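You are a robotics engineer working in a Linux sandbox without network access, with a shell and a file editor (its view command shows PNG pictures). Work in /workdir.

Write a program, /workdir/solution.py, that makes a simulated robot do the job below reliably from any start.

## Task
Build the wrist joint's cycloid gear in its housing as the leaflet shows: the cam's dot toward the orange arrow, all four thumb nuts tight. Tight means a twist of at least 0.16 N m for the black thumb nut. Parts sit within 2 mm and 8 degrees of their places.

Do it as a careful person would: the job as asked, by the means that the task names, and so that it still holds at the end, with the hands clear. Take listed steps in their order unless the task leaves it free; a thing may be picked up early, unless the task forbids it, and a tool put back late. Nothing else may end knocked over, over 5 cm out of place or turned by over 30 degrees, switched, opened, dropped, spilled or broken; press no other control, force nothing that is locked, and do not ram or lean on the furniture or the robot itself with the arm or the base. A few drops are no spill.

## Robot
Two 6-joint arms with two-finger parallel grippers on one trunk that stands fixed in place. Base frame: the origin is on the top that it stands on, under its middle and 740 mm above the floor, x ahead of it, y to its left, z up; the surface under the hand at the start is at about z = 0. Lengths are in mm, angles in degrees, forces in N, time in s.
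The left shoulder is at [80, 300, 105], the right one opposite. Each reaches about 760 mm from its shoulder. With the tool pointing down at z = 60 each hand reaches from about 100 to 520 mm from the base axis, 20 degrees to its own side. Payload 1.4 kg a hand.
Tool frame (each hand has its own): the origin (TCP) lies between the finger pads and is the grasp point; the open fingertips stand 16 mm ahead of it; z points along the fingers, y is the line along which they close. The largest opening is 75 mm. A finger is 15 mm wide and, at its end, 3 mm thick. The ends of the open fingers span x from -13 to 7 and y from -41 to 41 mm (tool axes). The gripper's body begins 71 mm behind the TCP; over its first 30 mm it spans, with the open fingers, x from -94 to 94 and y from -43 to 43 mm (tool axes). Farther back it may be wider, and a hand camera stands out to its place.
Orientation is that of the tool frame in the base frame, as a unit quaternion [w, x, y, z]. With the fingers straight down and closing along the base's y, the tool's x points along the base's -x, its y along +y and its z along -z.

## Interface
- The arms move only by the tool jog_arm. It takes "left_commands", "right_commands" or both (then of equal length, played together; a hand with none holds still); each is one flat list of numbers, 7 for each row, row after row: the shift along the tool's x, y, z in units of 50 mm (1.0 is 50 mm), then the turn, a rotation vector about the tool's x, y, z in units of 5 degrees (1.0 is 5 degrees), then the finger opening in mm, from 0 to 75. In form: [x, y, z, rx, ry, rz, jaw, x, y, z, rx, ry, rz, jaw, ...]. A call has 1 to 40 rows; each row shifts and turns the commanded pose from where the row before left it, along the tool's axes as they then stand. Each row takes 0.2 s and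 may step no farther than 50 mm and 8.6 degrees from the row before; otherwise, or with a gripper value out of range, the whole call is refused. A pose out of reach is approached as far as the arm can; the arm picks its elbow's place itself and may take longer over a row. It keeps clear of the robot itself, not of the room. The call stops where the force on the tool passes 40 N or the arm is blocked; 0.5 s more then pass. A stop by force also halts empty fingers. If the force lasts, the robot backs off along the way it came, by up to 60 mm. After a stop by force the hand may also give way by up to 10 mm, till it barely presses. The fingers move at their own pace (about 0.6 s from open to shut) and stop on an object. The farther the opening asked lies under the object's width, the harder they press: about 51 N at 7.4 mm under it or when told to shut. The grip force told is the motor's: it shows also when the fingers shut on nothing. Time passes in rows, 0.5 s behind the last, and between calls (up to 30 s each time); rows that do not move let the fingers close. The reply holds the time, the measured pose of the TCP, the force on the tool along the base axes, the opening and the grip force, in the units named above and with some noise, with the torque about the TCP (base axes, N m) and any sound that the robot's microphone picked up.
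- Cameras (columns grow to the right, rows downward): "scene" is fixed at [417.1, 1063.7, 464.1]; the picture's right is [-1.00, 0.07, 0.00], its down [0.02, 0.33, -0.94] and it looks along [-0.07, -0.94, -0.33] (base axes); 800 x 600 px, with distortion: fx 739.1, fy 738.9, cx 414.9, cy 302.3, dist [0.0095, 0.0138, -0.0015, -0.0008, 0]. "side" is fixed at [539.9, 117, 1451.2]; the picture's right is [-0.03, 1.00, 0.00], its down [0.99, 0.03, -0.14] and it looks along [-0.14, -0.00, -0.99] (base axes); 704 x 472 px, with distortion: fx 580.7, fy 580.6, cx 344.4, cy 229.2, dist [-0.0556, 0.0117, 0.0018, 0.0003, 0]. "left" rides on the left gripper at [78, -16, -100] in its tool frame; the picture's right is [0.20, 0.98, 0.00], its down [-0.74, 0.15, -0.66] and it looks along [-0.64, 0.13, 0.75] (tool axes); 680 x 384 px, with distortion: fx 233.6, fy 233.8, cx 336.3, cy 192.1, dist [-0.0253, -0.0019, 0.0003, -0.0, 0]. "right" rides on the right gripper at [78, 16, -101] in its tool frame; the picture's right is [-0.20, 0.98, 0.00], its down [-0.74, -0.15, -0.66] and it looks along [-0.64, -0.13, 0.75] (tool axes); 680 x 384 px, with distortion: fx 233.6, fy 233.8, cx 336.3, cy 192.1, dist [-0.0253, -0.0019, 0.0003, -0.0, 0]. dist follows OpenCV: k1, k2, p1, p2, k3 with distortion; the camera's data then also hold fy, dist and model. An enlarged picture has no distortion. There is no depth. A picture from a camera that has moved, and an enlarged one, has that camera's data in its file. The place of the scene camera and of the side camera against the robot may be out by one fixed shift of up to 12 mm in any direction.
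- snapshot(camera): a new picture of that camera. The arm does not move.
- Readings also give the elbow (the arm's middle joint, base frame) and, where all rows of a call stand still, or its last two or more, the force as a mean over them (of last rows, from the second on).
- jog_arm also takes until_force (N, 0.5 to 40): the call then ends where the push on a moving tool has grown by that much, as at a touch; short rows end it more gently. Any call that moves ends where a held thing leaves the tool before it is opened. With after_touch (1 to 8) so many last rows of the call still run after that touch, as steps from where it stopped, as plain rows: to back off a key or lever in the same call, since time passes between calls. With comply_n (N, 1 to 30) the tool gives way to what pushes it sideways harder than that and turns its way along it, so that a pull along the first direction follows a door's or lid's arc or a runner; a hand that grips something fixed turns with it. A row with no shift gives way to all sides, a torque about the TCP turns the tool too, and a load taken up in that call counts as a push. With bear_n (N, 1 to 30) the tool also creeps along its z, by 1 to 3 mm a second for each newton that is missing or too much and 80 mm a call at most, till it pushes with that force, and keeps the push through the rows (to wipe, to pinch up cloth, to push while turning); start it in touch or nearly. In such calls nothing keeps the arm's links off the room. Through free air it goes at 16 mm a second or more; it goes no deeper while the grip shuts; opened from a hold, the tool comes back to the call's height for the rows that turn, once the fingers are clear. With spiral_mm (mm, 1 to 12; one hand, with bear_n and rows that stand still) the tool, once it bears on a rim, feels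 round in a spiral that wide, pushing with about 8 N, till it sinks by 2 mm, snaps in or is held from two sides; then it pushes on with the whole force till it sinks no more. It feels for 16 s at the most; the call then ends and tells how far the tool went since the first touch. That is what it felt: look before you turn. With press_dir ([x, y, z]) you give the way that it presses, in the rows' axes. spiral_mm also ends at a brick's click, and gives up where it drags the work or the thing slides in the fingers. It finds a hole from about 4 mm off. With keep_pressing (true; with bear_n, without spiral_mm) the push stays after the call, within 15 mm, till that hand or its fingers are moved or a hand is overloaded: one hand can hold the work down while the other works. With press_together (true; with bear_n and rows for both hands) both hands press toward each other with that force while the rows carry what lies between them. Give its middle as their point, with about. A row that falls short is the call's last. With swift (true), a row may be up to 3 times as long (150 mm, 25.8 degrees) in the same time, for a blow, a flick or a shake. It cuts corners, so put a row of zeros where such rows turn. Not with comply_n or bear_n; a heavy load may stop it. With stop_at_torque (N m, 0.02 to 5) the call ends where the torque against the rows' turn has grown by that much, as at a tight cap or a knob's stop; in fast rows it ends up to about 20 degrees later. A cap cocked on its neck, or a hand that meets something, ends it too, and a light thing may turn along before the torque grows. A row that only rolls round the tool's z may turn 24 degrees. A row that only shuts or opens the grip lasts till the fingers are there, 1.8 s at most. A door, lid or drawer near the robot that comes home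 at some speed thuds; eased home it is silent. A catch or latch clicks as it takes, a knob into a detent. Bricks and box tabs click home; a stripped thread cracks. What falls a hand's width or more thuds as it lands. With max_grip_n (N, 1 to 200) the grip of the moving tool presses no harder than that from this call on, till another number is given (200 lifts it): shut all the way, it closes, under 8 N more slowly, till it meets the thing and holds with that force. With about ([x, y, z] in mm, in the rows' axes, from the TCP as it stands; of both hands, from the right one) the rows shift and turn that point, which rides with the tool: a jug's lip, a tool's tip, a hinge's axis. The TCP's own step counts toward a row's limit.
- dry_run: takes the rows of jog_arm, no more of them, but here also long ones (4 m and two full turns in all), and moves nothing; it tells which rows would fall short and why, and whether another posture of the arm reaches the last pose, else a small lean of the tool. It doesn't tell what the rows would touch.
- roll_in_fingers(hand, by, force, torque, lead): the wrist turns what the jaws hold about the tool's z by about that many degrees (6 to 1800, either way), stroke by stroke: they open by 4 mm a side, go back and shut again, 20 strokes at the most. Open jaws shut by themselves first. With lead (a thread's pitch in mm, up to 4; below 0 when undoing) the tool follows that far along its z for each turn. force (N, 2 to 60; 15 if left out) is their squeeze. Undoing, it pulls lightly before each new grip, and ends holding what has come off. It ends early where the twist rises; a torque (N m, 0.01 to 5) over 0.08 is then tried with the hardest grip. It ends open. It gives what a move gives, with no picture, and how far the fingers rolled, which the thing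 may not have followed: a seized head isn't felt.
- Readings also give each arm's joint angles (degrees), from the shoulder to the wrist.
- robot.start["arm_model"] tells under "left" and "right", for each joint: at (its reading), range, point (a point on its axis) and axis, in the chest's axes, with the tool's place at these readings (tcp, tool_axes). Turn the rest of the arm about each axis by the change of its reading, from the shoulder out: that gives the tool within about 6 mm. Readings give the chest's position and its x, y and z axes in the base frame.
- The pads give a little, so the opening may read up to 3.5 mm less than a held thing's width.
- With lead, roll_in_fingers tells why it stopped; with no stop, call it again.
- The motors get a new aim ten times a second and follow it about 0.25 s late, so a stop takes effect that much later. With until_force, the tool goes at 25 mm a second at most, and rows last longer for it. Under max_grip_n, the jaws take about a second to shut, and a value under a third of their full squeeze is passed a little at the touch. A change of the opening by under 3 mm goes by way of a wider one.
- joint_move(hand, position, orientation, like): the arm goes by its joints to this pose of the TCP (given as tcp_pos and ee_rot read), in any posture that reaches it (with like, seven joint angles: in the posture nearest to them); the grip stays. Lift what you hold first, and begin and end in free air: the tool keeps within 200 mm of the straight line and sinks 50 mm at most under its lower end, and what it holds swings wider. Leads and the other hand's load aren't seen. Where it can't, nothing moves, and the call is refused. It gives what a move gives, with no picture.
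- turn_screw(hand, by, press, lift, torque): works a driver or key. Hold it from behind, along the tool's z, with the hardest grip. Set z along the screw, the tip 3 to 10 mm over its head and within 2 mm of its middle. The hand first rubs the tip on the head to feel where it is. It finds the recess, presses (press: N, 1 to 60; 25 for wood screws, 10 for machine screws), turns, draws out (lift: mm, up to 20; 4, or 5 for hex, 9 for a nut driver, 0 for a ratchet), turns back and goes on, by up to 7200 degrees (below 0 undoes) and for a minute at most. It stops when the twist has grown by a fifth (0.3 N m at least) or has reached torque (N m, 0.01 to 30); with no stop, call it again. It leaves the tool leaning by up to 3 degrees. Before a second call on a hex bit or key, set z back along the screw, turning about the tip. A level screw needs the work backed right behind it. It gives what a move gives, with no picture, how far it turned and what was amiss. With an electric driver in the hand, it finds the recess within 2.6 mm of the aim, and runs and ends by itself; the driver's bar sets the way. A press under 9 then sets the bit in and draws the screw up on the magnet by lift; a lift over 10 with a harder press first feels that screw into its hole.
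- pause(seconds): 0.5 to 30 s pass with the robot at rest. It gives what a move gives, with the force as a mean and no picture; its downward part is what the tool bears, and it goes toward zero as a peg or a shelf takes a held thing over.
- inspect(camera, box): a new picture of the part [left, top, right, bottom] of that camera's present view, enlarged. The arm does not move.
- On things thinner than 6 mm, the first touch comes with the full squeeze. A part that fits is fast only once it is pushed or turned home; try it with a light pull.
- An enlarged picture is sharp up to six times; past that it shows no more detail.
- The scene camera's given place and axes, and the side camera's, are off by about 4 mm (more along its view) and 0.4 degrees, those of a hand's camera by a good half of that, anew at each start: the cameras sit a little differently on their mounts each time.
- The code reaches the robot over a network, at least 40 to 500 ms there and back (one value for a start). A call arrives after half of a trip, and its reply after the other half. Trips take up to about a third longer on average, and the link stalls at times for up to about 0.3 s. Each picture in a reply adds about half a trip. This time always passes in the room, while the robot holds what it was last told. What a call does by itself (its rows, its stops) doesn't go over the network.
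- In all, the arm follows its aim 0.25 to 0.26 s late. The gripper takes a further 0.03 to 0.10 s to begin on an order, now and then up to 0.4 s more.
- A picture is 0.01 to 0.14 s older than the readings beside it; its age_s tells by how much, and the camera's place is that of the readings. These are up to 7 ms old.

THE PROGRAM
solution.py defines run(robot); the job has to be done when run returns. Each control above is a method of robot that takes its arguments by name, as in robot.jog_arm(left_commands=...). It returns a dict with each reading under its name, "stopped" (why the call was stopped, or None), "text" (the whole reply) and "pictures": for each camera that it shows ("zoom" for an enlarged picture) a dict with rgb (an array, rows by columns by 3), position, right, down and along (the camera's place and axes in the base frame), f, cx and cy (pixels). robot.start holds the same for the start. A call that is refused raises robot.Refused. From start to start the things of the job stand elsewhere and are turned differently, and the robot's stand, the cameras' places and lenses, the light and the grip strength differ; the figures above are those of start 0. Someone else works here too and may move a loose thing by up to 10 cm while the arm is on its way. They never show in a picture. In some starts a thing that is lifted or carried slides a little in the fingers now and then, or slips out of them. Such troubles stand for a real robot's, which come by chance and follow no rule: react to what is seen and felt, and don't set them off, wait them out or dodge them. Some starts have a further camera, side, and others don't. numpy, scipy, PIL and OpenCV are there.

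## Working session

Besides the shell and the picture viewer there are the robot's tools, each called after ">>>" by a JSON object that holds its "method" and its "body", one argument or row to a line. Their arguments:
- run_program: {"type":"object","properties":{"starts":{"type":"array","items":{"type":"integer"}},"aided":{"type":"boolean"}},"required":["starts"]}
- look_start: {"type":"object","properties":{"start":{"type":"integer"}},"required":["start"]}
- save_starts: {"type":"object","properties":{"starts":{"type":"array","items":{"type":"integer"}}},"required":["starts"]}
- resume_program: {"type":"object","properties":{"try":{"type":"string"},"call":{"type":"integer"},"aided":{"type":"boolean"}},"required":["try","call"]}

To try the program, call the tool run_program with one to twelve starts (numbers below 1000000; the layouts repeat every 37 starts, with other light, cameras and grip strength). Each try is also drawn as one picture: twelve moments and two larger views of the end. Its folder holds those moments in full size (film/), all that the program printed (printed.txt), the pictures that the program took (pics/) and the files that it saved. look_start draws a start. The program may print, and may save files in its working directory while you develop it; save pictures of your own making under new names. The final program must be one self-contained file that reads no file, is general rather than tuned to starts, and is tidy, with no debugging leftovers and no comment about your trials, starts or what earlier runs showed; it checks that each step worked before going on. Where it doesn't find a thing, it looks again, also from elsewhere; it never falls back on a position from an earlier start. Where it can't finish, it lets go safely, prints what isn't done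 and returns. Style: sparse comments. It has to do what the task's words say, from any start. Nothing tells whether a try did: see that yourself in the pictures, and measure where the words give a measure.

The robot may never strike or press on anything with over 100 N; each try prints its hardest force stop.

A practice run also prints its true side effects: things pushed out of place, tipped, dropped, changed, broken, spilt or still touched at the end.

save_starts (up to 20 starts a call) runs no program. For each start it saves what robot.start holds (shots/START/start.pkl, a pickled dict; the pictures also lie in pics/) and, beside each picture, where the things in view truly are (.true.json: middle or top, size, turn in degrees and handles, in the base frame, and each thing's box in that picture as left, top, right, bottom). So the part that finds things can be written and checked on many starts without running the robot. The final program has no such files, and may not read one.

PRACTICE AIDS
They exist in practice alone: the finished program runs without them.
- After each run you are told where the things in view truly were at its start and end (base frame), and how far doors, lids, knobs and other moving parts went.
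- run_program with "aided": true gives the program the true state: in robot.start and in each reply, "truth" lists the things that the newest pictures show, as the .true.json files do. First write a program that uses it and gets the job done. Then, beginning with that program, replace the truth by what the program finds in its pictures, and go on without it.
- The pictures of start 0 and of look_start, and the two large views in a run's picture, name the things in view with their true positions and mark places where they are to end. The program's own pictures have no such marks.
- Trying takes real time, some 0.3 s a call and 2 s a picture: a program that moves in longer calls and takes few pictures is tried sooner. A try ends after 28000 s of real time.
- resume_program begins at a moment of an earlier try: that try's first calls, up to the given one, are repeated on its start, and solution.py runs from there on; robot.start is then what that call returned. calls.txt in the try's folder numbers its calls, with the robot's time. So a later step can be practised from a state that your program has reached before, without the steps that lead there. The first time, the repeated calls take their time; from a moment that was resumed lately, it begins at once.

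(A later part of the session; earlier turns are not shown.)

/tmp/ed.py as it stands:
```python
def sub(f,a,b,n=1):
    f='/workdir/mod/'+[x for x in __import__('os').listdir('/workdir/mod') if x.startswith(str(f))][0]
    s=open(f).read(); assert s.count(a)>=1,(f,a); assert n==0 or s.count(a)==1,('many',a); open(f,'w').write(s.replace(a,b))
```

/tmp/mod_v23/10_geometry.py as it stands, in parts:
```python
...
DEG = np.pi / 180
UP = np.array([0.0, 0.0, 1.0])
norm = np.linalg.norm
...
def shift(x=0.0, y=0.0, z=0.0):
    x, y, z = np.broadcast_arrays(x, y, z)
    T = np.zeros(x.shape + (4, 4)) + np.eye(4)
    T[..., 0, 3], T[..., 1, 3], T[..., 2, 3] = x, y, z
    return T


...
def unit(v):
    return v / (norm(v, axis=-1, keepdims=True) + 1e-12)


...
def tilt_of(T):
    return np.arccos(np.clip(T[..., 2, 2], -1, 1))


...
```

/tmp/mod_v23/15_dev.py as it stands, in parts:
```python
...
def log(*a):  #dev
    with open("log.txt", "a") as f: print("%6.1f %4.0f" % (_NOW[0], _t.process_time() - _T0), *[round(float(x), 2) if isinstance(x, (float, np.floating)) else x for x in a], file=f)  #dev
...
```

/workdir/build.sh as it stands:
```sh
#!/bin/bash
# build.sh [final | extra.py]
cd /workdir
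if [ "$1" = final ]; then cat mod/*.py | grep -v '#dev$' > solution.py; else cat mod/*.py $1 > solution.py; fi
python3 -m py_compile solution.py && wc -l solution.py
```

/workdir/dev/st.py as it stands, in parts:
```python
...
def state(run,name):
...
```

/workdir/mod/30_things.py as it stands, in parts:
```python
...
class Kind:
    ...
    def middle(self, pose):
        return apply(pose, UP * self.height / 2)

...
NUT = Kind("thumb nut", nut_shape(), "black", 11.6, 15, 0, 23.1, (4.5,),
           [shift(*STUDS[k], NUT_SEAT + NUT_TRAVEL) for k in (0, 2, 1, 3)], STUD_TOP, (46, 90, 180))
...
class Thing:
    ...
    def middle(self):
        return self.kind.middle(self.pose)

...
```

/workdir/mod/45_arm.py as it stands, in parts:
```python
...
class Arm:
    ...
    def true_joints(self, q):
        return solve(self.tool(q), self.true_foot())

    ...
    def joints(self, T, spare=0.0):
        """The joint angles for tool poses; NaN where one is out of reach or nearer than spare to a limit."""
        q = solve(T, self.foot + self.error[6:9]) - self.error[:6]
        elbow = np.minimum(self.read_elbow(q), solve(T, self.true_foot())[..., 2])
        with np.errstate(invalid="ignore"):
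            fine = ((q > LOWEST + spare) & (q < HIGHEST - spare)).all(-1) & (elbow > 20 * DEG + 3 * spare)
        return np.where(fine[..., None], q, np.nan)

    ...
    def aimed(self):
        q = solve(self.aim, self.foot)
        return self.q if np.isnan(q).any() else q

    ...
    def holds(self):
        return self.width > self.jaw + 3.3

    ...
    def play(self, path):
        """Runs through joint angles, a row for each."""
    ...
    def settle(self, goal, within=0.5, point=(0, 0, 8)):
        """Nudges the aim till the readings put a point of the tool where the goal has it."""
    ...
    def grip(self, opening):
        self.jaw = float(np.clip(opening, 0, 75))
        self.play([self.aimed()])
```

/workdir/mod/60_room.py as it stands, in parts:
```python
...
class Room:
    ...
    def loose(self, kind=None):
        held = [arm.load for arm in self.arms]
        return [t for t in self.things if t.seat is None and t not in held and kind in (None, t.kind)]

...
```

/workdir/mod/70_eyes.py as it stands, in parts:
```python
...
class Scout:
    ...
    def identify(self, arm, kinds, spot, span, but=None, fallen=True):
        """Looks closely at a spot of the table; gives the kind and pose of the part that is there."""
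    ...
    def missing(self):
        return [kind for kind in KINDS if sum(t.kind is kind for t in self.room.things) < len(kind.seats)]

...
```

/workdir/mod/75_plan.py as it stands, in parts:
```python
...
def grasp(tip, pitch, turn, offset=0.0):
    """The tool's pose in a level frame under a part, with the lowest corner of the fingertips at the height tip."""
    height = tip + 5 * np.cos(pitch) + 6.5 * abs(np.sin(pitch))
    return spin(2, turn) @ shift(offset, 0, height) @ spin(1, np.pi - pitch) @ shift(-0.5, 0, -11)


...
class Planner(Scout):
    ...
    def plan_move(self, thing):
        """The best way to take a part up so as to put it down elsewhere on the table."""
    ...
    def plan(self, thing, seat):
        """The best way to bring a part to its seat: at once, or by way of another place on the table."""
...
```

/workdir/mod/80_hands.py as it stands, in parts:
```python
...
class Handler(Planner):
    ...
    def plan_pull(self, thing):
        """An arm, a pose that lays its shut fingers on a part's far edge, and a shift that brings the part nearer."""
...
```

```bash
cd /workdir && cat mod/85_fitting.py
```

```text
# ---------------------------------------------------------------- setting parts in

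# Where to aim beside the seat on each try: toward the camera and across, in units of the part's leeway.
TRIALS = [(0, 0), (0, 0), (1, 0), (-1, 0), (0, 1), (0, -1), (1.8, 0), (-1.8, 0), (1, 1), (-1, -1), (1, -1), (-1, 1)]
TIGHT = 0.2
STROKE_STEP = 8 * DEG
NUT_OPENING = NUT.width + 16


class Fitter(Handler):
    def press_home(self, arm, seated, level):
        """Lowers the held part with a light push; tells how far it stays up."""
        lag = arm.aimed() - arm.q
        while True:
            depth = max(level - 12, -4.5)
            path = arm.joints(seated @ shift(z=[(level + depth) / 2, depth]) @ inv(arm.hold)) + lag
            if np.isnan(path).any():
                raise Trouble(f"the {arm.name} arm cannot reach the seat")
            arm.move(path, 6)
            log("    push", depth, step_of(inv(seated) @ arm.held_pose()) / [DEG, DEG, DEG, 1, 1, 1], arm.force)  #dev
            before, level = level, (inv(seated) @ arm.held_pose())[2, 3]
            if before - level < 2 or (level < 1.8 and depth < -4):
                return level

    def set_in(self, arm, seat):
        """Lines the held part up over its seat by eye and pushes it home; False if it is badly held for that."""
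        kind, room = arm.load.kind, self.room
        folds, rise = kind.folds or 36, hover_height(kind, seat)
        places = kind.seats[seat] @ spin(2, np.arange(folds) * 2 * np.pi / folds)
        costs = self.seat_effort(arm, room.housing @ places @ inv(arm.hold), kind.width + 5, rise)
        if not np.isfinite(costs.min()):
            return False
        place = places[costs.argmin()]
        gate = kind.mouth + 2.5 - place[2, 3]
        hover = shift(z=rise) @ room.housing @ place @ inv(arm.hold)
        self.go(arm, self.vantage(arm, hover, apply(room.housing, HOUSING.samples[::3, :3]), [], 0.35))
        log("set", kind.name, seat, arm.name, "q", arm.q / DEG, "cost", costs.min(), "aside", (arm.tool() - hover)[:3, 3])  #dev
        self.study_hold(arm)
        housing = first_seen = self.look_at_housing(arm, room.housing)
        if norm((arm.tool() - hover)[:2, 3]) > 15:
            self.go(arm, arm.joints(hover), 8.0)
        toward = inv(room.housing @ place) @ arm.camera()
        toward = spin(2, np.arctan2(toward[1, 3], toward[0, 3]))
        for trial in TRIALS:
            aside = shift(*apply(toward, [1.1 * trial[0], 1.1 * trial[1], 0]))
            for look in range(5):
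                miss = step_of(inv(housing @ place @ aside) @ arm.held_pose())
                log("  miss", miss / [DEG, DEG, DEG, 1, 1, 1], "lag", (arm.aimed() - arm.q) / DEG)  #dev
                if miss[5] < gate + 3 and norm(miss[3:5]) + abs(miss[2]) * kind.radius * bool(kind.folds) < 0.7 + 0.2 * look:
                    break
                goal = housing @ place @ aside @ shift(z=gate + 6 * (miss[5] > gate + 16)) @ inv(arm.hold)
                if np.isnan(arm.joints(goal)).any():
                    return False
                if miss[5] > gate + 10:
                    arm.nudge(shift(z=3) @ goal)
                arm.settle(goal, 0.6, arm.hold[:3, 3])
                self.study_hold(arm)
                housing = self.look_at_housing(arm, first_seen, 0.35 if kind is COVER else 0.7)
            level = self.press_home(arm, housing @ place @ aside, gate)
            if level < 2.8 and norm((inv(housing @ place) @ arm.held_pose())[:2, 3]) < 3.3:
                log("SEATED", kind.name, TRIALS.index(trial), apply(inv(toward), (inv(housing @ place) @ arm.held_pose())[:3, 3]))  #dev
                self.release(arm, seat, housing, place)
                return True
            log("STUCK", kind.name, trial, apply(inv(toward), (inv(housing @ place) @ arm.held_pose())[:3, 3]))  #dev
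            arm.nudge(housing @ place @ shift(z=gate + 4) @ inv(arm.hold))
            self.study_hold(arm)
            housing = self.look_at_housing(arm, first_seen, 0.35 if kind is COVER else 0.7)
        return False

    def release(self, arm, seat, housing, place):
        """Lets go of a part in its seat, and looks whether it stays there as it should."""
        thing, kind, room = arm.load, arm.load.kind, self.room
        tool = housing @ place @ inv(arm.hold)
        self.let_go(arm, room.housing @ place, 7)
        thing.seat = seat
        arm.steer(shift(z=min(hover_height(kind, seat), 20)) @ tool)
        arm.steer(shift(z=max(hover_height(kind, seat), 35)) @ tool)
        if kind is COVER:
            miss = inv(housing) @ self.look_at_housing(arm, housing, 2.0)
        else:
            miss = self.misfit(arm, thing, self.look_at_housing(arm, housing))
        log("SITS", kind.name, None if miss is None else step_of(miss) / [DEG, DEG, DEG, 1, 1, 1])  #dev
        if miss is None:
            self.lose(thing)
        elif norm(miss[:3, 3]) > 2.3 or tilt_of(miss) > 4 * DEG:
            thing.seat, thing.pose = None, thing.pose @ miss

    def misfit(self, arm, thing, housing):
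        """How a built-in part stands against its pose on the map; None if it does not show."""
        kind, seen = thing.kind, housing @ inv(self.room.housing)
        others = [(HOUSING, housing)] + [(t.kind.shape, seen @ t.pose) for t in self.room.built() if t is not thing]
        expected = seen @ thing.pose
        picture = arm.zoom(cage(expected @ shift(z=-5), kind.radius + 4, kind.height + 14))
        guesses = [(0, expected @ shift(z=z)) for z in (0, -2, 2, 4, 7, 11, 15)]
        fit = best_fit(picture, kind.shape, guesses, [0.02, 0.02, 0.1, 0.6, 0.6, 5], 1.2, others, expected)
        log("  misfit", kind.name, fit.quality, fit.count, show("sits", picture, (kind.shape, fit.pose, others)))  #dev
        return inv(expected) @ fit.pose if fit.quality > 0.55 else None

    # ---- parts that fell on the housing

    def search_gear(self, kind):
        """Looks over the housing from several sides for a missing part."""
        room, spent = self.room, []
        for _ in range(3):
            arm = self.take_outlook(cage(room.housing @ shift(z=20), 55, 30), [f[:2] for f in room.fixtures()], spent)
            spent.append(arm.camera()[:3, 3])
            self.notice(arm)
            if kind not in self.missing():
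                return
            housing = self.look_at_housing(arm, room.housing)
            pose = self.find_on_gear(arm, kind, housing)
            if pose is not None:
                thing = Thing(kind, room.housing @ inv(housing) @ pose)
                room.things.append(thing)
                return self.take_as_seated(thing)

    def find_on_gear(self, arm, kind, housing):
        room, seen = self.room, housing @ inv(self.room.housing)
        parts = [(t.kind, seen @ t.pose) for t in room.things if norm(t.middle() - housing[:3, 3]) < 170]
        others = [(HOUSING, housing)] + [(other.shape, pose) for other, pose in parts]
        picture = arm.zoom(cage(housing, 130 if kind is COVER else 88, 65))
        eye = picture.place[:3, 3]
        if kind is COVER:
            fit = max((fit_fallen(picture, kind, apply(housing, z * UP), 75, []) for z in (35, 62)), key=merit)
            log("  fallen", kind.name, fit.quality, fit.count, show("fallen", picture, (kind.shape, fit.pose)))  #dev
            return fit.pose if fit.quality > 0.65 else None
        mask = colours(picture, arm.tone)[kind.colour]
        v, u = np.nonzero(mask)
        spots = picture.on_level(np.c_[u, v], housing[2, 3] + 1) if len(u) else np.zeros((0, 3))
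        over = solid(boxes=[([-70, -70, 0], [70, 70, 60])]).hides(apply(inv(housing), spots), apply(inv(housing), eye))
        mask[v, u] = over & unhidden(picture, spots, [(o.shape, pose) for o, pose in parts if o.colour == kind.colour])
        pixel = norm(eye - housing[:3, 3]) / picture.f
        mask = cv2.morphologyEx(mask.astype("u1"), cv2.MORPH_OPEN, np.ones((int(1.5 / pixel) + 1,) * 2, "u1"))
        mask = cv2.morphologyEx(mask, cv2.MORPH_CLOSE, np.ones((int(kind.radius / 2 / pixel) + 1,) * 2, "u1"))
        for centre, _, _ in sorted(patches(mask, 0.3 * (kind.radius / pixel) ** 2), key=lambda patch: -patch[1])[:3]:
            ray = np.vstack([picture.on_level([centre], housing[2, 3] + z) for z in range(75, -20, -2)])
            gaps = np.min([distance_to(shape, apply(inv(pose), ray)) for shape, pose in others], 0)
            middle = ray[(gaps < min(kind.radius, kind.height / 2)).argmax() or -1]
            close = arm.zoom(cage(shift(*middle - 12 * UP), 1.7 * kind.radius + 8, 24))
            fit = fit_fallen(close, kind, middle, 5 + kind.radius / 2, [])
            fit = refine([close], kind.shape, fit.pose, [0.1, 0.1, 0.1, 4, 4, 4], 1.0, others)
            log("  fallen", kind.name, fit.quality, fit.count, apply(inv(housing), kind.middle(fit.pose)), tilt_of(fit.pose) / DEG, apply(inv(housing), middle), show("fallen", close, (kind.shape, fit.pose, others)))  #dev
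            if fit.quality > 0.7 and well_seen(close, kind, fit):
                return fit.pose
        return None

    def take_as_seated(self, thing):
        """Counts a part as built in if it has dropped into a free seat."""
        kind, room = thing.kind, self.room
        for seat in set(range(len(kind.seats))) - {t.seat for t in room.built(kind)}:
            place = room.housing @ kind.seats[seat]
            pose = turned_like(thing.pose, place, kind)
            miss = step_of(inv(place) @ pose)
            if norm(miss[3:5]) < 2 and abs(miss[5]) < 3 and norm(miss[:3]) < 6 * DEG:
                thing.seat, thing.pose = seat, place

    # ---- the thumb nuts

    def widest_stroke(self, thing):
        """The arm and the row of grasps, in clockwise order, that turn a nut farthest in one go."""
        turns, best = -STROKE_STEP * np.arange(90), (0.0, None, None)
        for arm, pitch in product(self.arms, (4, 11, 18, 26, 34)):
            options = grasp(NUT.tips[0], pitch * DEG, turns)
            q = arm.joints(np.array([thing.pose @ shift(z=z) @ options for z in (0, -9, 25)]), 4 * DEG)
            fine = ~np.isnan(q).any((0, 2))
            if fine.any():
                fine[fine] = self.room.clearance(arm, q[0, fine], NUT_OPENING, enough=4) > 2
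            first = 0
            for k in range(len(turns)):
                if not fine[k] or (k > first and abs(q[0, k] - q[0, k - 1]).max() > 3 * STROKE_STEP):
                    first = k + 1
                    continue
                score = (k - first) * (1 - 0.005 * abs(pitch - 11)) * (1 - norm(arm.foot - thing.middle()) / 2000)
                best = max(best, (score, arm, options[first:k + 1]), key=lambda option: option[0])
        if best[0] < 2:
            raise Trouble("a thumb nut cannot be turned")
        return best[1:]

    def tighten(self, thing):
        """Runs a nut down its stud, stroke by stroke, till it bears on the cover and takes the twist."""
        room, (arm, options) = self.room, self.widest_stroke(thing)
        log("tighten", thing.seat, arm.name, len(options))  #dev
        arm.jaw, housing = NUT_OPENING, room.housing
        self.go(arm, arm.joints(shift(z=25) @ thing.pose @ options[0]))
        twisted = False
        for _ in range(int(14 * 2 * np.pi / STROKE_STEP / len(options))):
            housing = self.look_at_housing(arm, housing)
            miss = self.misfit(arm, thing, housing)
            if miss is None:
                raise Trouble("a thumb nut does not show on its stud")
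            thing.pose = thing.pose @ shift(z=miss[2, 3])
            level = thing.pose[2, 3] - PLATE_HEIGHT - NUT_SEAT
            log("NUT", level, miss[:2, 3], twisted)  #dev
            pose = housing @ inv(room.housing) @ thing.pose
            if twisted and level < 1.8:
                thing.tight = True
                arm.steer(shift(z=35) @ arm.tool())
                return
            arm.steer(pose @ options[0])
            arm.settle(pose @ options[0], 1.0)
            arm.grip(NUT.width - 8)
            done, twisted = self.stroke(arm, pose, options, level)
            arm.grip(NUT_OPENING)
            back = arm.joints(pose @ shift(z=1) @ options[done::-1])
            arm.play(back[~np.isnan(back[:, 0])])
            arm.trim_aim()
        raise Trouble("a thumb nut does not come tight")

    def stroke(self, arm, pose, options, level):
        """Turns the gripped nut, slowly where it may meet the cover; tells how far, and whether it came tight."""
        path = arm.joints(pose @ shift(z=-3) @ options)
        if np.isnan(path).any() or not arm.holds():
            raise Trouble("a thumb nut is not gripped")
        free = int((level - 1.5) / THREAD_PITCH * 2 * np.pi / STROKE_STEP)
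        done, twists = 0, [0.0]
        while done < len(path) - 1:
            last = min(max(free, done + (1 if twists[-1] > TIGHT / 2 else 2)), len(path) - 1)
            arm.play(path[done + 1:last + 1])
            done = last
            log("    turn", done, arm.torque, arm.width, (inv(pose @ options[done]) @ arm.tool())[:3, 3], (arm.aimed() - arm.q) / DEG)  #dev
            if done < free and arm.torque[2] < 0.3:
                arm.drags.append(arm.torque[2])
            twists.append(arm.torque[2] - np.median(arm.drags[-9:]))
            if min(twists[-2:]) > TIGHT:
                return done, True
        return done, False
```

```bash
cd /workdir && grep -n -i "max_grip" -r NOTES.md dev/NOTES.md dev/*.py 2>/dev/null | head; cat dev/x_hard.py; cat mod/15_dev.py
```

```text
def run(robot):
    b = Builder(robot); b.set_up(); b.survey(lambda: not b.missing(), 14); _save(b, "survey"); room = b.room
    far = lambda t: min(norm(a.foot - t.middle()) for a in b.arms)
    out = [k.name for k in b.missing()]; n = len(room.things)
    for _ in range(16):
        b.survey(lambda: len(room.things) >= n, 5)
        L = [t for t in room.loose() if far(t) > 630 and not t.moves or not stands(t.pose)]
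        if not L: break
        t = max(L, key=far); plan = b.plan_move(t); log("HARD", t.kind.name, far(t), plan.cost, plan.spare)
        out.append("%s%.0f/%.0f/%.0f" % (t.kind.name[0], far(t), tilt_of(t.pose) / DEG, plan.cost))
        if np.isfinite(plan.cost): b.attempt(lambda: b.handle(plan, None))
        else:
            pull = b.plan_pull(t)
            if pull: log("PULL", 180 - tilt_of(pull[1]) / DEG, pull[2]); b.attempt(lambda: b.pull_near(t, *pull))
            else: out.append("none"); b.lose(t)
    print(*out)
import time as _t, pickle as _p, os as _os, zlib as _z  #dev
np.set_printoptions(precision=2, suppress=True, linewidth=250)  #dev
_T0 = _t.process_time(); _NOW = [0.0]; _N = [0]  #dev
def log(*a):  #dev
    with open("log.txt", "a") as f: print("%6.1f %4.0f" % (_NOW[0], _t.process_time() - _T0), *[round(float(x), 2) if isinstance(x, (float, np.floating)) else x for x in a], file=f)  #dev
def rec(**d):  #dev
    with open("rec.pkl", "ab") as f: _p.dump(dict(d, t=_NOW[0]), f)  #dev
def odd(reply):  #dev
    _NOW[0] = reply["time"]  #dev
    for l in reply["text"].split("\n"):  #dev
        if l.split(":")[0].replace("left_", "").replace("right_", "") not in ("time", "tcp_pos", "ee_rot", "force", "torque", "grip_width", "gripper_force", "joint angles", "elbow", "chest position", "chest axes", "mean force", "stops so far") and "joints allow" not in l: log("  !", l[:260])  #dev
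def _save(s, name):  #dev
    _p.dump((s.__dict__ | {"arms": None, "room": None}, [dict(a.__dict__, robot=None, reply=None, load=None, lens=None) for a in s.arms], dict(housing=s.room.housing, leaflet=s.room.leaflet), [(t.kind.name, t.pose, t.seat) for t in s.room.things]), open(name + ".state", "wb")); log("STATE", name)  #dev
def _name(shape): return next((k.name for k in KINDS if k.shape is shape), "housing" if shape is HOUSING else "closed" if shape is CLOSED_HOUSING else None)  #dev
def show(name, picture, *items):  #dev
    im = (255 * (picture.rgb[:, :, ::-1] / 255.0) ** 0.8).astype("u1").copy(); _N[0] += 1  #dev
    for it, col in zip(items, [(0, 0, 255), (0, 255, 0), (255, 0, 255)] * 9):  #dev
        for u in outline(picture, *it)[1]: cv2.circle(im, tuple(int(x) for x in u * 16), 14, col, -1, cv2.LINE_AA, 4)  #dev
    it = items[0] if items else (None, None)  #dev
    rec(what="show", n=_N[0], name=name, key=_z.crc32(picture.rgb[::8, ::8].tobytes()), place=picture.place, kind=_name(it[0]), pose=it[1], others=[(_name(s), p) for s, p in (it[2] if len(it) > 2 else []) if _name(s)], jaw=getattr(picture, "jaw", None), mount=picture.hand and picture.hand[1])  #dev
    cv2.imwrite("ov_%03d_%s.jpg" % (_N[0], name.replace(" ", "_")), im, [1, 80]); return _N[0]  #dev
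```

```bash
cd /workdir && cp -r mod /tmp/mod_v24 && python3 - <<'E'
import sys; sys.path.insert(0,'/tmp')
from ed import sub
sub(45,'def play(self, path):','def play(self, path, **options):')
sub(45,'''self.robot.jog_arm(**{self.name + "_commands": rows})''','''self.robot.jog_arm(**{self.name + "_commands": rows}, **options)''')
sub(45,'''    def grip(self, opening):
        self.jaw = float(np.clip(opening, 0, 75))
        self.play([self.aimed()])''','''    def grip(self, opening, force=200):
        self.jaw = float(np.clip(opening, 0, 75))
        self.play([self.aimed()], max_grip_n=force)''')
sub(80,'''        arm.grip((min(kind.width, kind.height) if plan.rough else kind.width) - 8)
''','''        # Gently at first: a part that is caught by its edge would shoot out under the full squeeze.
        narrowest = min(kind.width, kind.height) if plan.rough else kind.width
        arm.grip(narrowest - 5, 7)
        log("  soft", arm.width, arm.reply[arm.name + "_gripper_force"])  #dev
        if arm.holds():
            arm.grip(narrowest - 8.2)
''')
sub(80,'''log("  width", arm.width, (inv''','''log("  width", arm.width, arm.reply[arm.name + "_gripper_force"], (inv''')
sub(75,'''        options.append(grasp(tip, pitch, first + turns, ahead + offset))
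''','''        # How far the fingers' ends pass the part's axis, just under its top.
        bite = (np.sign(pitch) * offset + 5 * abs(np.sin(pitch)) - 6.5 * np.cos(pitch)
                + (kind.height - 2.5 - tip) / np.tan(max(abs(pitch), 0.1)))
        if bite < 2.5:
            continue
        options.append(grasp(tip, pitch, first + turns, ahead + offset))
''')
sub(70,'''    def identify(self, arm, kinds, spot, span, but=None, fallen=True):''','''    def identify(self, arm, kinds, spot, span, but=None):''')
sub(70,'''        best = (0.7, None, None)
        for tilt, kind in sorted(((tilt, kind) for kind in kinds for tilt in (0, *kind.lies)), key=lambda pair: pair[0]):
            if tilt and (best[0] > 0.93 or not fallen):
                break
''','''        lying = [(tilt, kind) for kind in kinds if but or kind in self.missing() for tilt in kind.lies]
        best = (0.7, None, None)
        for tilt, kind in [(0, kind) for kind in kinds] + sorted(lying, key=lambda pair: pair[0]):
            if tilt and best[0] > 0.93:
                break
''')
sub(70,'''        fallen = any(kind in self.missing() for kind in kinds)
        kind, pose = self.identify(arm, kinds, spot, 8 + kinds[0].radius * 0.6, fallen=fallen)''','''        kind, pose = self.identify(arm, kinds, spot, 8 + kinds[0].radius * 0.6)''')
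sub(80,'''        if pose is None:
            return
        for rise in (18, 8):
            goal = shift(*thing.kind.middle(pose) + rise * UP) @ hook
''','''        if pose is None:
            return

        def laid_on(part):
            """The fingers on the part's far edge, or as near to that as the arm gets."""
            tools = shift(*(thing.kind.middle(part) + np.outer(range(0, 15, 2), unit(pull))).T) @ hook
            return tools[np.isnan(arm.joints(np.array([shift(z=z) @ tools for z in (-6, 18)]))).any((0, 2)).argmin()]

        for rise in (18, 8):
            goal = shift(z=rise) @ laid_on(pose)
''')
sub(80,'''        tool = shift(*thing.kind.middle(pose)) @ hook
        arm.settle(shift(z=4)''','''        tool = laid_on(pose)
        log("  short", (tool - shift(*thing.kind.middle(pose)) @ hook)[:3, 3])  #dev
        arm.settle(shift(z=4)''')
E
./build.sh dev/x_hard.py
```

```text
2394 solution.py
```

>>> {"method": "run_program", "body": {
  "starts": [49,60,106,92]
}}

```text
start 49: the program ran to its end; ended at 321 s after 167 calls; force stops 0; side effects: none; picture: runs/025_start49/film.png
truly, at the start (base frame, mm): eccentric cam middle [179.0, -95.0, 9.0], turned -31.0 degrees; bronze roller middle [276.0, 101.0, 8.0], turned -139.0 degrees; bronze roller middle [215.0, 66.0, 8.0], turned 42.0 degrees; bronze roller middle [186.0, 4.0, 8.0], turned -67.0 degrees; bronze roller middle [213.0, 167.0, 8.0], turned -17.0 degrees; bronze roller middle [49.0, 160.0, 8.0], turned -105.0 degrees; bronze roller middle [357.0, 255.0, 8.0], turned 63.0 degrees; bronze roller middle [198.0, 290.0, 8.0], turned 28.0 degrees; bronze roller middle [380.0, 80.0, 8.0], turned 70.0 degrees; cycloid disc middle [273.0, 10.0, 12.0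], turned -11.0 degrees; output flange middle [643.0, -318.0, 20.0], turned -123.0 degrees; ball bearing middle [488.0, -60.0, 5.0], turned 164.0 degrees; gear cover middle [531.0, -175.0, 11.0], turned -54.0 degrees; black thumb nut middle [255.0, -74.0, 8.0], turned -120.0 degrees; black thumb nut middle [362.0, -205.0, 8.0], turned 145.0 degrees; black thumb nut middle [371.0, -335.0, 8.0], turned -37.0 degrees
truly, at the end (base frame, mm): eccentric cam middle [179.0, -95.0, 9.0], turned -31.0 degrees; bronze roller middle [276.0, 101.0, 8.0], turned -139.0 degrees; bronze roller middle [215.0, 66.0, 8.0], turned 42.0 degrees; bronze roller middle [186.0, 4.0, 8.0], turned -67.0 degrees; bronze roller middle [213.0, 167.0, 8.0], turned -17.0 degrees; bronze roller middle [49.0, 160.0, 8.0], turned -105.0 degrees; bronze roller middle [357.0, 255.0, 8.0], turned 63.0 degrees; bronze roller middle [198.0, 290.0, 8.0], turned 28.0 degrees; bronze roller middle [380.0, 80.0, 8.0], turned 70.0 degrees; cycloid disc middle [273.0, 10.0, 12.0], turned -11.0 degrees; output flange middle [643.0, -318.0, 20.0], turned -123.0 degrees; ball bearing middle [488.0, -60.0, 5.0], turned 164.0 degrees; gear cover middle [531.0, -175.0, 11.0], turned -54.0 degrees; black thumb nut middle [255.0, -74.0, 8.0], turned -120.0 degrees; black thumb nut middle [362.0, -205.0, 8.0], turned 145.0 degrees; black thumb nut middle [371.0, -335.0, 8.0], turned -37.0 degrees
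t717/0/inf none t717/0/inf none t716/0/inf none t716/0/inf none t718/0/inf none t715/0/inf none t718/0/inf none t717/0/inf none t720/0/inf none t717/0/inf none t719/0/inf none t718/0/inf none t721/0/inf none t720/0/inf none t717/0/inf none t717/0/inf none

start 60: the program ran to its end; ended at 307 s after 207 calls; force stops 0; side effects: none; picture: runs/025_start60/film.png
truly, at the start (base frame, mm): eccentric cam middle [209.0, 88.0, 9.0], turned 134.0 degrees; bronze roller middle [378.0, 34.0, 8.0], turned 121.0 degrees; bronze roller middle [290.0, 84.0, 8.0], turned 97.0 degrees; bronze roller middle [253.0, -82.0, 8.0], turned -16.0 degrees; bronze roller middle [227.0, 234.0, 8.0], turned 56.0 degrees; bronze roller middle [220.0, -154.0, 8.0], turned -10.0 degrees; bronze roller middle [169.0, -89.0, 8.0], turned 84.0 degrees; bronze roller middle [373.0, 225.0, 8.0], turned -35.0 degrees; bronze roller middle [253.0, -17.0, 8.0], turned 112.0 degrees; cycloid disc middle [363.0, 300.0, 12.0], turned 149.0 degrees; output flange middle [440.0, -279.0, 20.0], turned -66.0 degrees; ball bearing middle [729.0, -313.0, 5.0], turned -87.0 degrees; gear cover middle [537.0, -180.0, 11.0], turned -36.0 degrees; black thumb nut middle [748.0, -158.0, 8.0], turned -161.0 degrees; black thumb nut middle [531.0, -422.0, 8.0], turned -58.0 degrees; black thumb nut middle [625.0, -255.0, 8.0], turned -17.0 degrees
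truly, at the end (base frame, mm): eccentric cam middle [209.0, 88.0, 9.0], turned 134.0 degrees; bronze roller middle [378.0, 34.0, 8.0], turned 121.0 degrees; bronze roller middle [290.0, 84.0, 8.0], turned 97.0 degrees; bronze roller middle [253.0, -82.0, 8.0], turned -16.0 degrees; bronze roller middle [227.0, 234.0, 8.0], turned 56.0 degrees; bronze roller middle [220.0, -154.0, 8.0], turned -10.0 degrees; bronze roller middle [169.0, -89.0, 8.0], turned 84.0 degrees; bronze roller middle [373.0, 225.0, 8.0], turned -35.0 degrees; bronze roller middle [253.0, -17.0, 8.0], turned 112.0 degrees; cycloid disc middle [363.0, 300.0, 12.0], turned 149.0 degrees; output flange middle [440.0, -279.0, 20.0], turned -66.0 degrees; ball bearing middle [431.0, -376.0, 5.0], turned -106.0 degrees; gear cover middle [537.0, -180.0, 11.0], turned -36.0 degrees; black thumb nut middle [510.0, -330.0, 8.0], turned 168.0 degrees; black thumb nut middle [531.0, -422.0, 8.0], turned -58.0 degrees; black thumb nut middle [625.0, -255.0, 8.0], turned -17.0 degrees
t708/0/inf t701/0/inf t686/0/inf t672/46/18 b671/0/3 t667/0/10

start 106: the program ran to its end; ended at 469 s after 301 calls; force stops 0; side effects: none; picture: runs/025_start106/film.png
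truly, at the start (base frame, mm): eccentric cam middle [159.0, 98.0, 9.0], turned -150.0 degrees; bronze roller middle [96.0, 64.0, 8.0], turned -39.0 degrees; bronze roller middle [228.0, 207.0, 8.0], turned -172.0 degrees; bronze roller middle [282.0, 160.0, 8.0], turned -20.0 degrees; bronze roller middle [279.0, 17.0, 8.0], turned 117.0 degrees; bronze roller middle [310.0, 138.0, 8.0], turned 142.0 degrees; bronze roller middle [317.0, 102.0, 8.0], turned 137.0 degrees; bronze roller middle [278.0, -73.0, 8.0], turned -104.0 degrees; bronze roller middle [48.0, 146.0, 8.0], turned 11.0 degrees; cycloid disc middle [189.0, -97.0, 12.0], turned 89.0 degrees; output flange middle [285.0, -162.0, 20.0], turned -21.0 degrees; ball bearing middle [403.0, 38.0, 5.0], turned -118.0 degrees; gear cover middle [531.0, -170.0, 11.0], turned 103.0 degrees; black thumb nut middle [708.0, -351.0, 8.0], turned -66.0 degrees; black thumb nut middle [472.0, -18.0, 8.0], turned -10.0 degrees; black thumb nut middle [607.0, -303.0, 8.0], turned 172.0 degrees
truly, at the end (base frame, mm): eccentric cam middle [159.0, 98.0, 9.0], turned -150.0 degrees; bronze roller middle [96.0, 64.0, 8.0], turned -39.0 degrees; bronze roller middle [228.0, 207.0, 8.0], turned -172.0 degrees; bronze roller middle [282.0, 160.0, 8.0], turned -20.0 degrees; bronze roller middle [279.0, 17.0, 8.0], turned 117.0 degrees; bronze roller middle [310.0, 138.0, 8.0], turned 142.0 degrees; bronze roller middle [317.0, 102.0, 8.0], turned 137.0 degrees; bronze roller middle [278.0, -73.0, 8.0], turned -104.0 degrees; bronze roller middle [48.0, 146.0, 8.0], turned 11.0 degrees; cycloid disc middle [189.0, -97.0, 12.0], turned 89.0 degrees; output flange middle [285.0, -162.0, 20.0], turned -21.0 degrees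; ball bearing middle [403.0, 38.0, 5.0], turned -118.0 degrees; gear cover middle [531.0, -170.0, 11.0], turned 103.0 degrees; black thumb nut middle [437.0, -345.0, 8.0], turned -69.0 degrees; black thumb nut middle [472.0, -18.0, 8.0], turned -10.0 degrees; black thumb nut middle [607.0, -303.0, 8.0], turned 172.0 degrees
t748/0/inf t730/90/inf t734/46/inf t736/46/inf t725/90/inf t713/180/inf t704/180/inf t684/180/inf t681/0/inf t681/180/10 t652/0/1 t366/90/8 t314/46/2

start 92: the program ran to its end; ended at 515 s after 296 calls; force stops 0; side effects: none; picture: runs/025_start92/film.png
truly, at the start (base frame, mm): eccentric cam middle [288.0, -176.0, 9.0], turned -165.0 degrees; bronze roller middle [506.0, -46.0, 8.0], turned -115.0 degrees; bronze roller middle [171.0, 59.0, 8.0], turned 145.0 degrees; bronze roller middle [325.0, -191.0, 8.0], turned -130.0 degrees; bronze roller middle [297.0, 283.0, 8.0], turned 161.0 degrees; bronze roller middle [79.0, 136.0, 8.0], turned -154.0 degrees; bronze roller middle [140.0, 90.0, 8.0], turned 40.0 degrees; bronze roller middle [318.0, 12.0, 8.0], turned -67.0 degrees; bronze roller middle [293.0, 100.0, 8.0], turned 88.0 degrees; cycloid disc middle [240.0, -96.0, 12.0], turned 15.0 degrees; output flange middle [678.0, -270.0, 20.0], turned 168.0 degrees; ball bearing middle [337.0, -301.0, 5.0], turned -158.0 degrees; gear cover middle [507.0, -193.0, 11.0], turned 53.0 degrees; black thumb nut middle [773.0, -135.0, 8.0], turned 138.0 degrees; black thumb nut middle [485.0, -371.0, 8.0], turned -73.0 degrees; black thumb nut middle [642.0, -420.0, 8.0], turned 68.0 degrees
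truly, at the end (base frame, mm): eccentric cam middle [288.0, -176.0, 9.0], turned -165.0 degrees; bronze roller middle [506.0, -46.0, 8.0], turned -115.0 degrees; bronze roller middle [171.0, 59.0, 8.0], turned 145.0 degrees; bronze roller middle [325.0, -191.0, 8.0], turned -130.0 degrees; bronze roller middle [297.0, 283.0, 8.0], turned 161.0 degrees; bronze roller middle [79.0, 136.0, 8.0], turned -154.0 degrees; bronze roller middle [140.0, 90.0, 8.0], turned 40.0 degrees; bronze roller middle [318.0, 12.0, 8.0], turned -67.0 degrees; bronze roller middle [293.0, 100.0, 8.0], turned 88.0 degrees; cycloid disc middle [240.0, -96.0, 12.0], turned 15.0 degrees; output flange middle [678.0, -270.0, 20.0], turned 168.0 degrees; ball bearing middle [337.0, -301.0, 5.0], turned -158.0 degrees; gear cover middle [507.0, -193.0, 11.0], turned 53.0 degrees; black thumb nut middle [455.0, -299.0, 8.0], turned 167.0 degrees; black thumb nut middle [485.0, -371.0, 8.0], turned -73.0 degrees; black thumb nut middle [642.0, -420.0, 8.0], turned 68.0 degrees
t735/0/inf t714/0/inf t720/0/inf t709/0/inf t697/0/inf t687/0/inf t672/0/7 t672/0/9 t676/0/11 t687/46/27 t691/46/inf t682/0/12
```

```bash
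cd /workdir && grep -h -E "  soft|  width|  short|TROUBLE| ! " runs/025_*/log.txt | cut -c1-130 | head -60; cat dev/st.py; sed -n 1,60p mod/40_body.py; grep -h calib runs/025_start49/log.txt | cut -c1-200
```

```text
 183.8   81   short [0. 0. 0.]
 226.5   98   short [0. 0. 0.]
 258.2  108   short [0. 0. 0.]
 286.8  120   short [0. 0. 0.]
 312.6  130   short [0. 0. 0.]
 383.5  160   soft 21.8 9.3
 384.9  160   width 21.0 50.1 [2.12 0.91 1.06]
 416.3  165   soft 22.6 6.6
 417.1  165   width 21.7 48.1 [ 3.45 -0.16  1.79]
 447.1  171   soft 22.1 6.0
 448.1  171   width 21.4 48.5 [-0.28  0.71 -0.17]
 171.2   80   short [0. 0. 0.]
 190.6   86   short [0. 0. 0.]
 216.7   93   short [0. 0. 0.]
 253.5  100   soft 35.4 7.2
 254.5  100   width 34.6 49.0 [-0.11 -0.12  3.02]
 288.4  108   soft 21.8 5.6
 289.9  108   width 20.8 48.6 [ 3.17  1.54 -0.01]
 187.9   70   short [0. 0. 0.]
 229.5   80   short [0. 0. 0.]
 262.1   88   short [0. 0. 0.]
 298.6   95   short [0. 0. 0.]
 337.1  105   short [0. 0. 0.]
 373.1  109   soft 17.4 0.2
 373.1  109   width 17.4 0.2 [-3.67  1.47 -3.49]
 399.4  111   soft 18.3 0.0
 399.4  111   width 18.3 0.0 [ 0.14 -0.17  0.71]
 450.8  133   short [0. 0. 0.]
 493.0  140   soft 21.6 8.9
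 494.2  140   width 21.0 52.7 [-0.86 -0.02 -1.  ]
from dv import *
S=load(); exec('from sol_99 import *'); S.log=lambda *a:None
def state(run,name):
    d,arms,room,things=pickle.load(open(f'/workdir/runs/{run}/{name}.state','rb')); s=Builder.__new__(Builder); s.__dict__.update(d); s.arms=[]
    start=pickle.load(open('/workdir/shots/0/start.pkl','rb'))
    for a in arms:
        arm=Arm.__new__(Arm); arm.__dict__.update(a); s.arms.append(arm); arm.lens=Picture(start['pictures'][arm.name])
    s.room=Room(s.arms); s.room.__dict__.update(room)
    s.room.things=[Thing(next(k for k in KINDS if k.name==n),p,seat) for n,p,seat in things]
    return s
# ---------------------------------------------------------------- the robot's body

LINKS = [(2, (0, 0, 0)), (1, (20, 0, 105)), (1, (0, 0, 264)), (1, (-60, 0, 245)), (0, (0, 0, 74)), (2, (0, 0, 35.3))]
FLANGE_TO_TCP = (44, 0, 131)
LOWEST = np.array([-140, -80, 12, -87, -70, -116]) * DEG
HIGHEST = np.array([140, 115, 170, 87, 70, 116]) * DEG
READY = np.array([0, -35, 100, 85, 0, 0]) * DEG
# A finger at steps along the tool's z: how far it flares toward -x and how thick it is.
FINGER = [(16, -5.5, 3), (9, -11, 4), (2, -16.5, 5.5), (-9, -25, 7.5), (-20, -35, 11), (-31, -45, 16), (-43, -61, 21),
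          (-55, -94, 27)]


def frames(q, base):
    """The poses of the six links and of the tool, stacked on the third axis from the end."""
    T, out = shift(*base), []
    for k, (axis, offset) in enumerate(LINKS):
        T = T @ shift(*offset) @ spin(axis, q[..., k])
        out.append(T)
    return np.stack(out + [T @ shift(*FLANGE_TO_TCP)], -3)


def solve(T, base):
    """The joint angles for tool poses, with the elbow up; NaN where out of reach."""
    wrist = (T @ shift(-44, 0, -166.3))[..., :3, 3] - base
    turn = np.arctan2(wrist[..., 1], wrist[..., 0])
    M = spin(2, -turn) @ T
    swing = np.arcsin(np.clip(-M[..., 1, 2], -1, 1))
    pitch = np.arctan2(M[..., 0, 2], M[..., 2, 2]) % (2 * np.pi)
    roll = yaw_of(spin(0, -swing) @ spin(1, -pitch) @ M)
    out, up = norm(wrist[..., :2], axis=-1) - 20 - 74 * np.sin(pitch), wrist[..., 2] - 105 - 74 * np.cos(pitch)
    upper, fore = 264.0, np.hypot(245, 60)
    cosine = (out ** 2 + up ** 2 - upper ** 2 - fore ** 2) / (2 * upper * fore)
    bend = np.arccos(np.where(abs(cosine) <= 1, cosine, np.nan))
    shoulder = np.arctan2(out, up) - np.arctan2(fore * np.sin(bend), upper + fore * np.cos(bend))
    elbow = bend + np.arctan2(60, 245)
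    return np.stack([turn, shoulder, elbow, pitch - shoulder - elbow, swing, roll], -1)


def body_balls(side, jaw):
    """Balls that fill the arm: rows of link number, centre and radius."""
    balls = [(1, 0, 0, z, 44) for z in (130, 195, 264)] + [(2, -45, 0, 50, 46)]
    balls += [(2, -60, 0, z, 42) for z in (105, 150, 200, 245)]
    balls += [(3, 0, 0, 35, 38), (3, -55, 0, 74, 45), (4, 0, 0, 0, 40), (4, 0, 0, 35, 36)]
    balls += [(6, -44, 0, -105, 36), (6, -80, 0, -102, 20), (6, 86, -18 * side, -109, 19)]
    balls += [(6, x, -side * (x + 40) / 8, -112, 10) for x in (0, 20, 40, 60)]
    balls += [(6, x, y, -80, 18) for x in (-80, -42, -5) for y in (-30, 30)]
    for z, flare, thick in FINGER:
        radius = thick / 2
        for x in np.linspace(flare + radius, 7 - radius, 4):
            balls += [(6, x, way * (jaw / 2 + radius), min(z, 16 - radius), radius) for way in (-1, 1)]
    return np.array(balls, float)


def hand_shape(jaw):
    """What the hand hides from its own camera, in the tool's frame."""
    shape = Shape()
    shape.blocks.append(box_planes([-96, -jaw / 2 - 40, -92], [13, jaw / 2 + 40, -60]))
    for (z0, x0, t0), (z1, x1, t1) in zip([FINGER[k] for k in (0, 3, 5)], [FINGER[k] for k in (3, 5, 7)]):
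        for way in (-1, 1):
            flare, back = unit(np.array([z1 - z0, 0, x0 - x1])), unit(np.array([0, way * (z0 - z1), t1 - t0]))
 152.8   93 calib right [ 0.    0.08  0.33 -8.08  2.23  0.71] [-31.37   5.92   4.96] [-0.08 -0.07  0.19] [ 1.26  2.63 -3.8 ] chi [31.3   2.7   3.96  2.53  7.49 10.26]
 197.6  111 calib left [-0.19  0.91 -1.12 -1.42 -0.79  1.59] [-8.91  2.12 -3.15] [-0.03 -0.08  0.34] [-1.08 -0.22  4.34] chi [8.36 8.95 0.99 3.5  8.86 6.05]
```

```bash
cd /workdir && grep -E "^ *(3[4-9][0-9]|40[0-9])\.[0-9] " runs/025_start92/log.txt | grep -v -E "steer|settle|blob" | cut -c1-170 | head -30; cd dev; cat > /tmp/t1.py <<'E'
import sys; sys.path.insert(0,'/workdir/dev')
from st import *
s=state('025_start49','survey')
t=max(s.room.loose(NUT),key=lambda t:t.pose[0,3]); arm=s.arms[1]; p0=t.pose.copy(); u=unit(np.r_[(t.middle()-arm.foot)[:2],0])
print(t.middle(), norm(t.middle()-arm.foot))
for d in (0,3,6,9,12,20,30,40,50,60):
    t.pose=shift(*-u*d)@p0
    p=s.plan_pull(t); m=s.plan_move(t)
    print(d, None if p is None else (round(180-tilt_of(p[1])/DEG), np.round(arm.joints(p[1])/DEG), np.round(arm.true_joints(arm.joints(p[1]))/DEG)), m.cost)
E
python3 /tmp/t1.py
```

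```text
 343.1  105   press [ 0.55 -0.16  0.42] [ 0.8 -0.4  0.2] 126
 345.3  106   ident thumb nut 0 0.99 67 [ 730.51 -169.32   -2.67] 0.0 127
 345.3  106   pulled [-5.31 -1.74 -0.11] [0.7 0.5 0.5] (array([ 1.3 , -0.71, -2.67]), np.float64(0.0))
 347.8  106   ident thumb nut 0 0.97 66 [ 724.74 -170.27   -2.73] 0.0 128
 347.8  106   pulled [-13.91  -3.05   1.04] [3.5 1.2 0.5] (array([ 3.99,  0.09, -2.73]), np.float64(0.0))
 350.3  106   ident thumb nut 0 0.97 68 [ 719.62 -171.46   -2.89] -0.0 129
 350.3  106   pulled [-21.55  -4.26   2.24] [-2.2  0.1  0.9] (array([ 6.73, -0.63, -2.89]), np.float64(0.0))
 352.9  106 HARD thumb nut 672.07 6.99 10.0
 357.2  107   ident thumb nut 0 0.99 92 [ 719.13 -170.09   -2.25] -0.0 130
 357.2  107 sight thumb nut right  q [11.74 54.47 49.02 26.51  1.56  2.64] moved [ 0.    0.   -0.   -0.49  1.37 -2.25] lag [ 0.07  0.88 -1.03  0.49  0.32 -0.34]
 361.6  107   ident thumb nut 0 0.96 96 [ 718.49 -169.78   -2.12] -0.0 131
 361.6  107   again [-0.64  0.31  0.13]
 363.9  107   ident thumb nut 0 0.92 104 [ 715.6  -170.02   -1.85] 0.0 132
 363.9  108   ident thumb nut 46 0.7 125 [ 713.26 -171.39    3.77] 14.81 133
 363.9  108   ident thumb nut 90 0.78 65 [ 728.64 -168.75    8.87] -174.45 134
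 363.9  109   ident thumb nut 180 0.79 126 [ 718.35 -169.8    18.83] 0.0 135
 363.9  109   again [-2.89 -0.24  0.27]
 371.1  109   at [-3.94 -1.19 -2.69] lag [ 0.03  0.68 -1.39  0.91  0.08  0.08]
 373.1  109   soft 17.4 0.2
 373.1  109   width 17.4 0.2 [-3.67  1.47 -3.49]
 377.4  109 HARD thumb nut 671.85 8.76 10.0
 379.4  109   ident thumb nut 0 0.99 92 [ 722.91 -168.43   -1.89] -0.0 136
 379.4  109 sight thumb nut right  q [14.13 56.09 45.88 28.93 10.95 10.7 ] moved [ 0.    0.    0.    3.78  1.66 -1.89] lag [ 0.04  0.64 -0.66  0.29  0.07 -0.03]
 386.7  110   ident thumb nut 0 0.93 102 [ 721.79 -170.59   -1.42] 0.0 137
 386.7  110   again [-1.12 -2.16  0.47]
 390.0  110   ident thumb nut 0 0.9 105 [ 720.65 -171.07   -1.33] 0.0 138
 390.0  111   ident thumb nut 46 0.8 65 [ 729.61 -171.99    0.68] 174.87 139
 390.0  111   ident thumb nut 90 0.72 130 [ 714.52 -168.49    9.03] -17.37 140
 390.0  111   ident thumb nut 180 0.75 126 [ 722.99 -171.31   19.4 ] 0.0 141
 390.0  111   again [-1.13 -0.48  0.1 ]
[ 768.13 -188.72    7.5 ] 716.8590808906295
0 None inf
3 None inf
6 None inf
9 (70, array([  6.,  73.,  46.,   1., -27., -85.]), array([  8.,  65.,  65., -19., -24., -84.])) inf
12 (67, array([ 5., 74., 45.,  2., -2., 89.]), array([  6.,  66.,  65., -18.,   1.,  90.])) inf
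20 (64, array([   6.,   72.,   46.,    9.,  -26., -103.]), array([   8.,   64.,   66.,  -11.,  -23., -102.])) inf
30 (64, array([ 6., 68., 54.,  2.,  2., 92.]), array([  7.,  61.,  71., -16.,   5.,  93.])) inf
40 (61, array([ 6., 66., 56.,  5.,  2., 92.]), array([  7.,  59.,  72., -12.,   5.,  93.])) inf
50 (61, array([ 5., 64., 60.,  3., -2., 89.]), array([  6.,  58.,  76., -14.,   1.,  90.])) inf
60 (55, array([ 10.,  61.,  59.,  13., -11., -97.]), array([ 11.,  55.,  75.,  -5.,  -8., -96.])) inf
```

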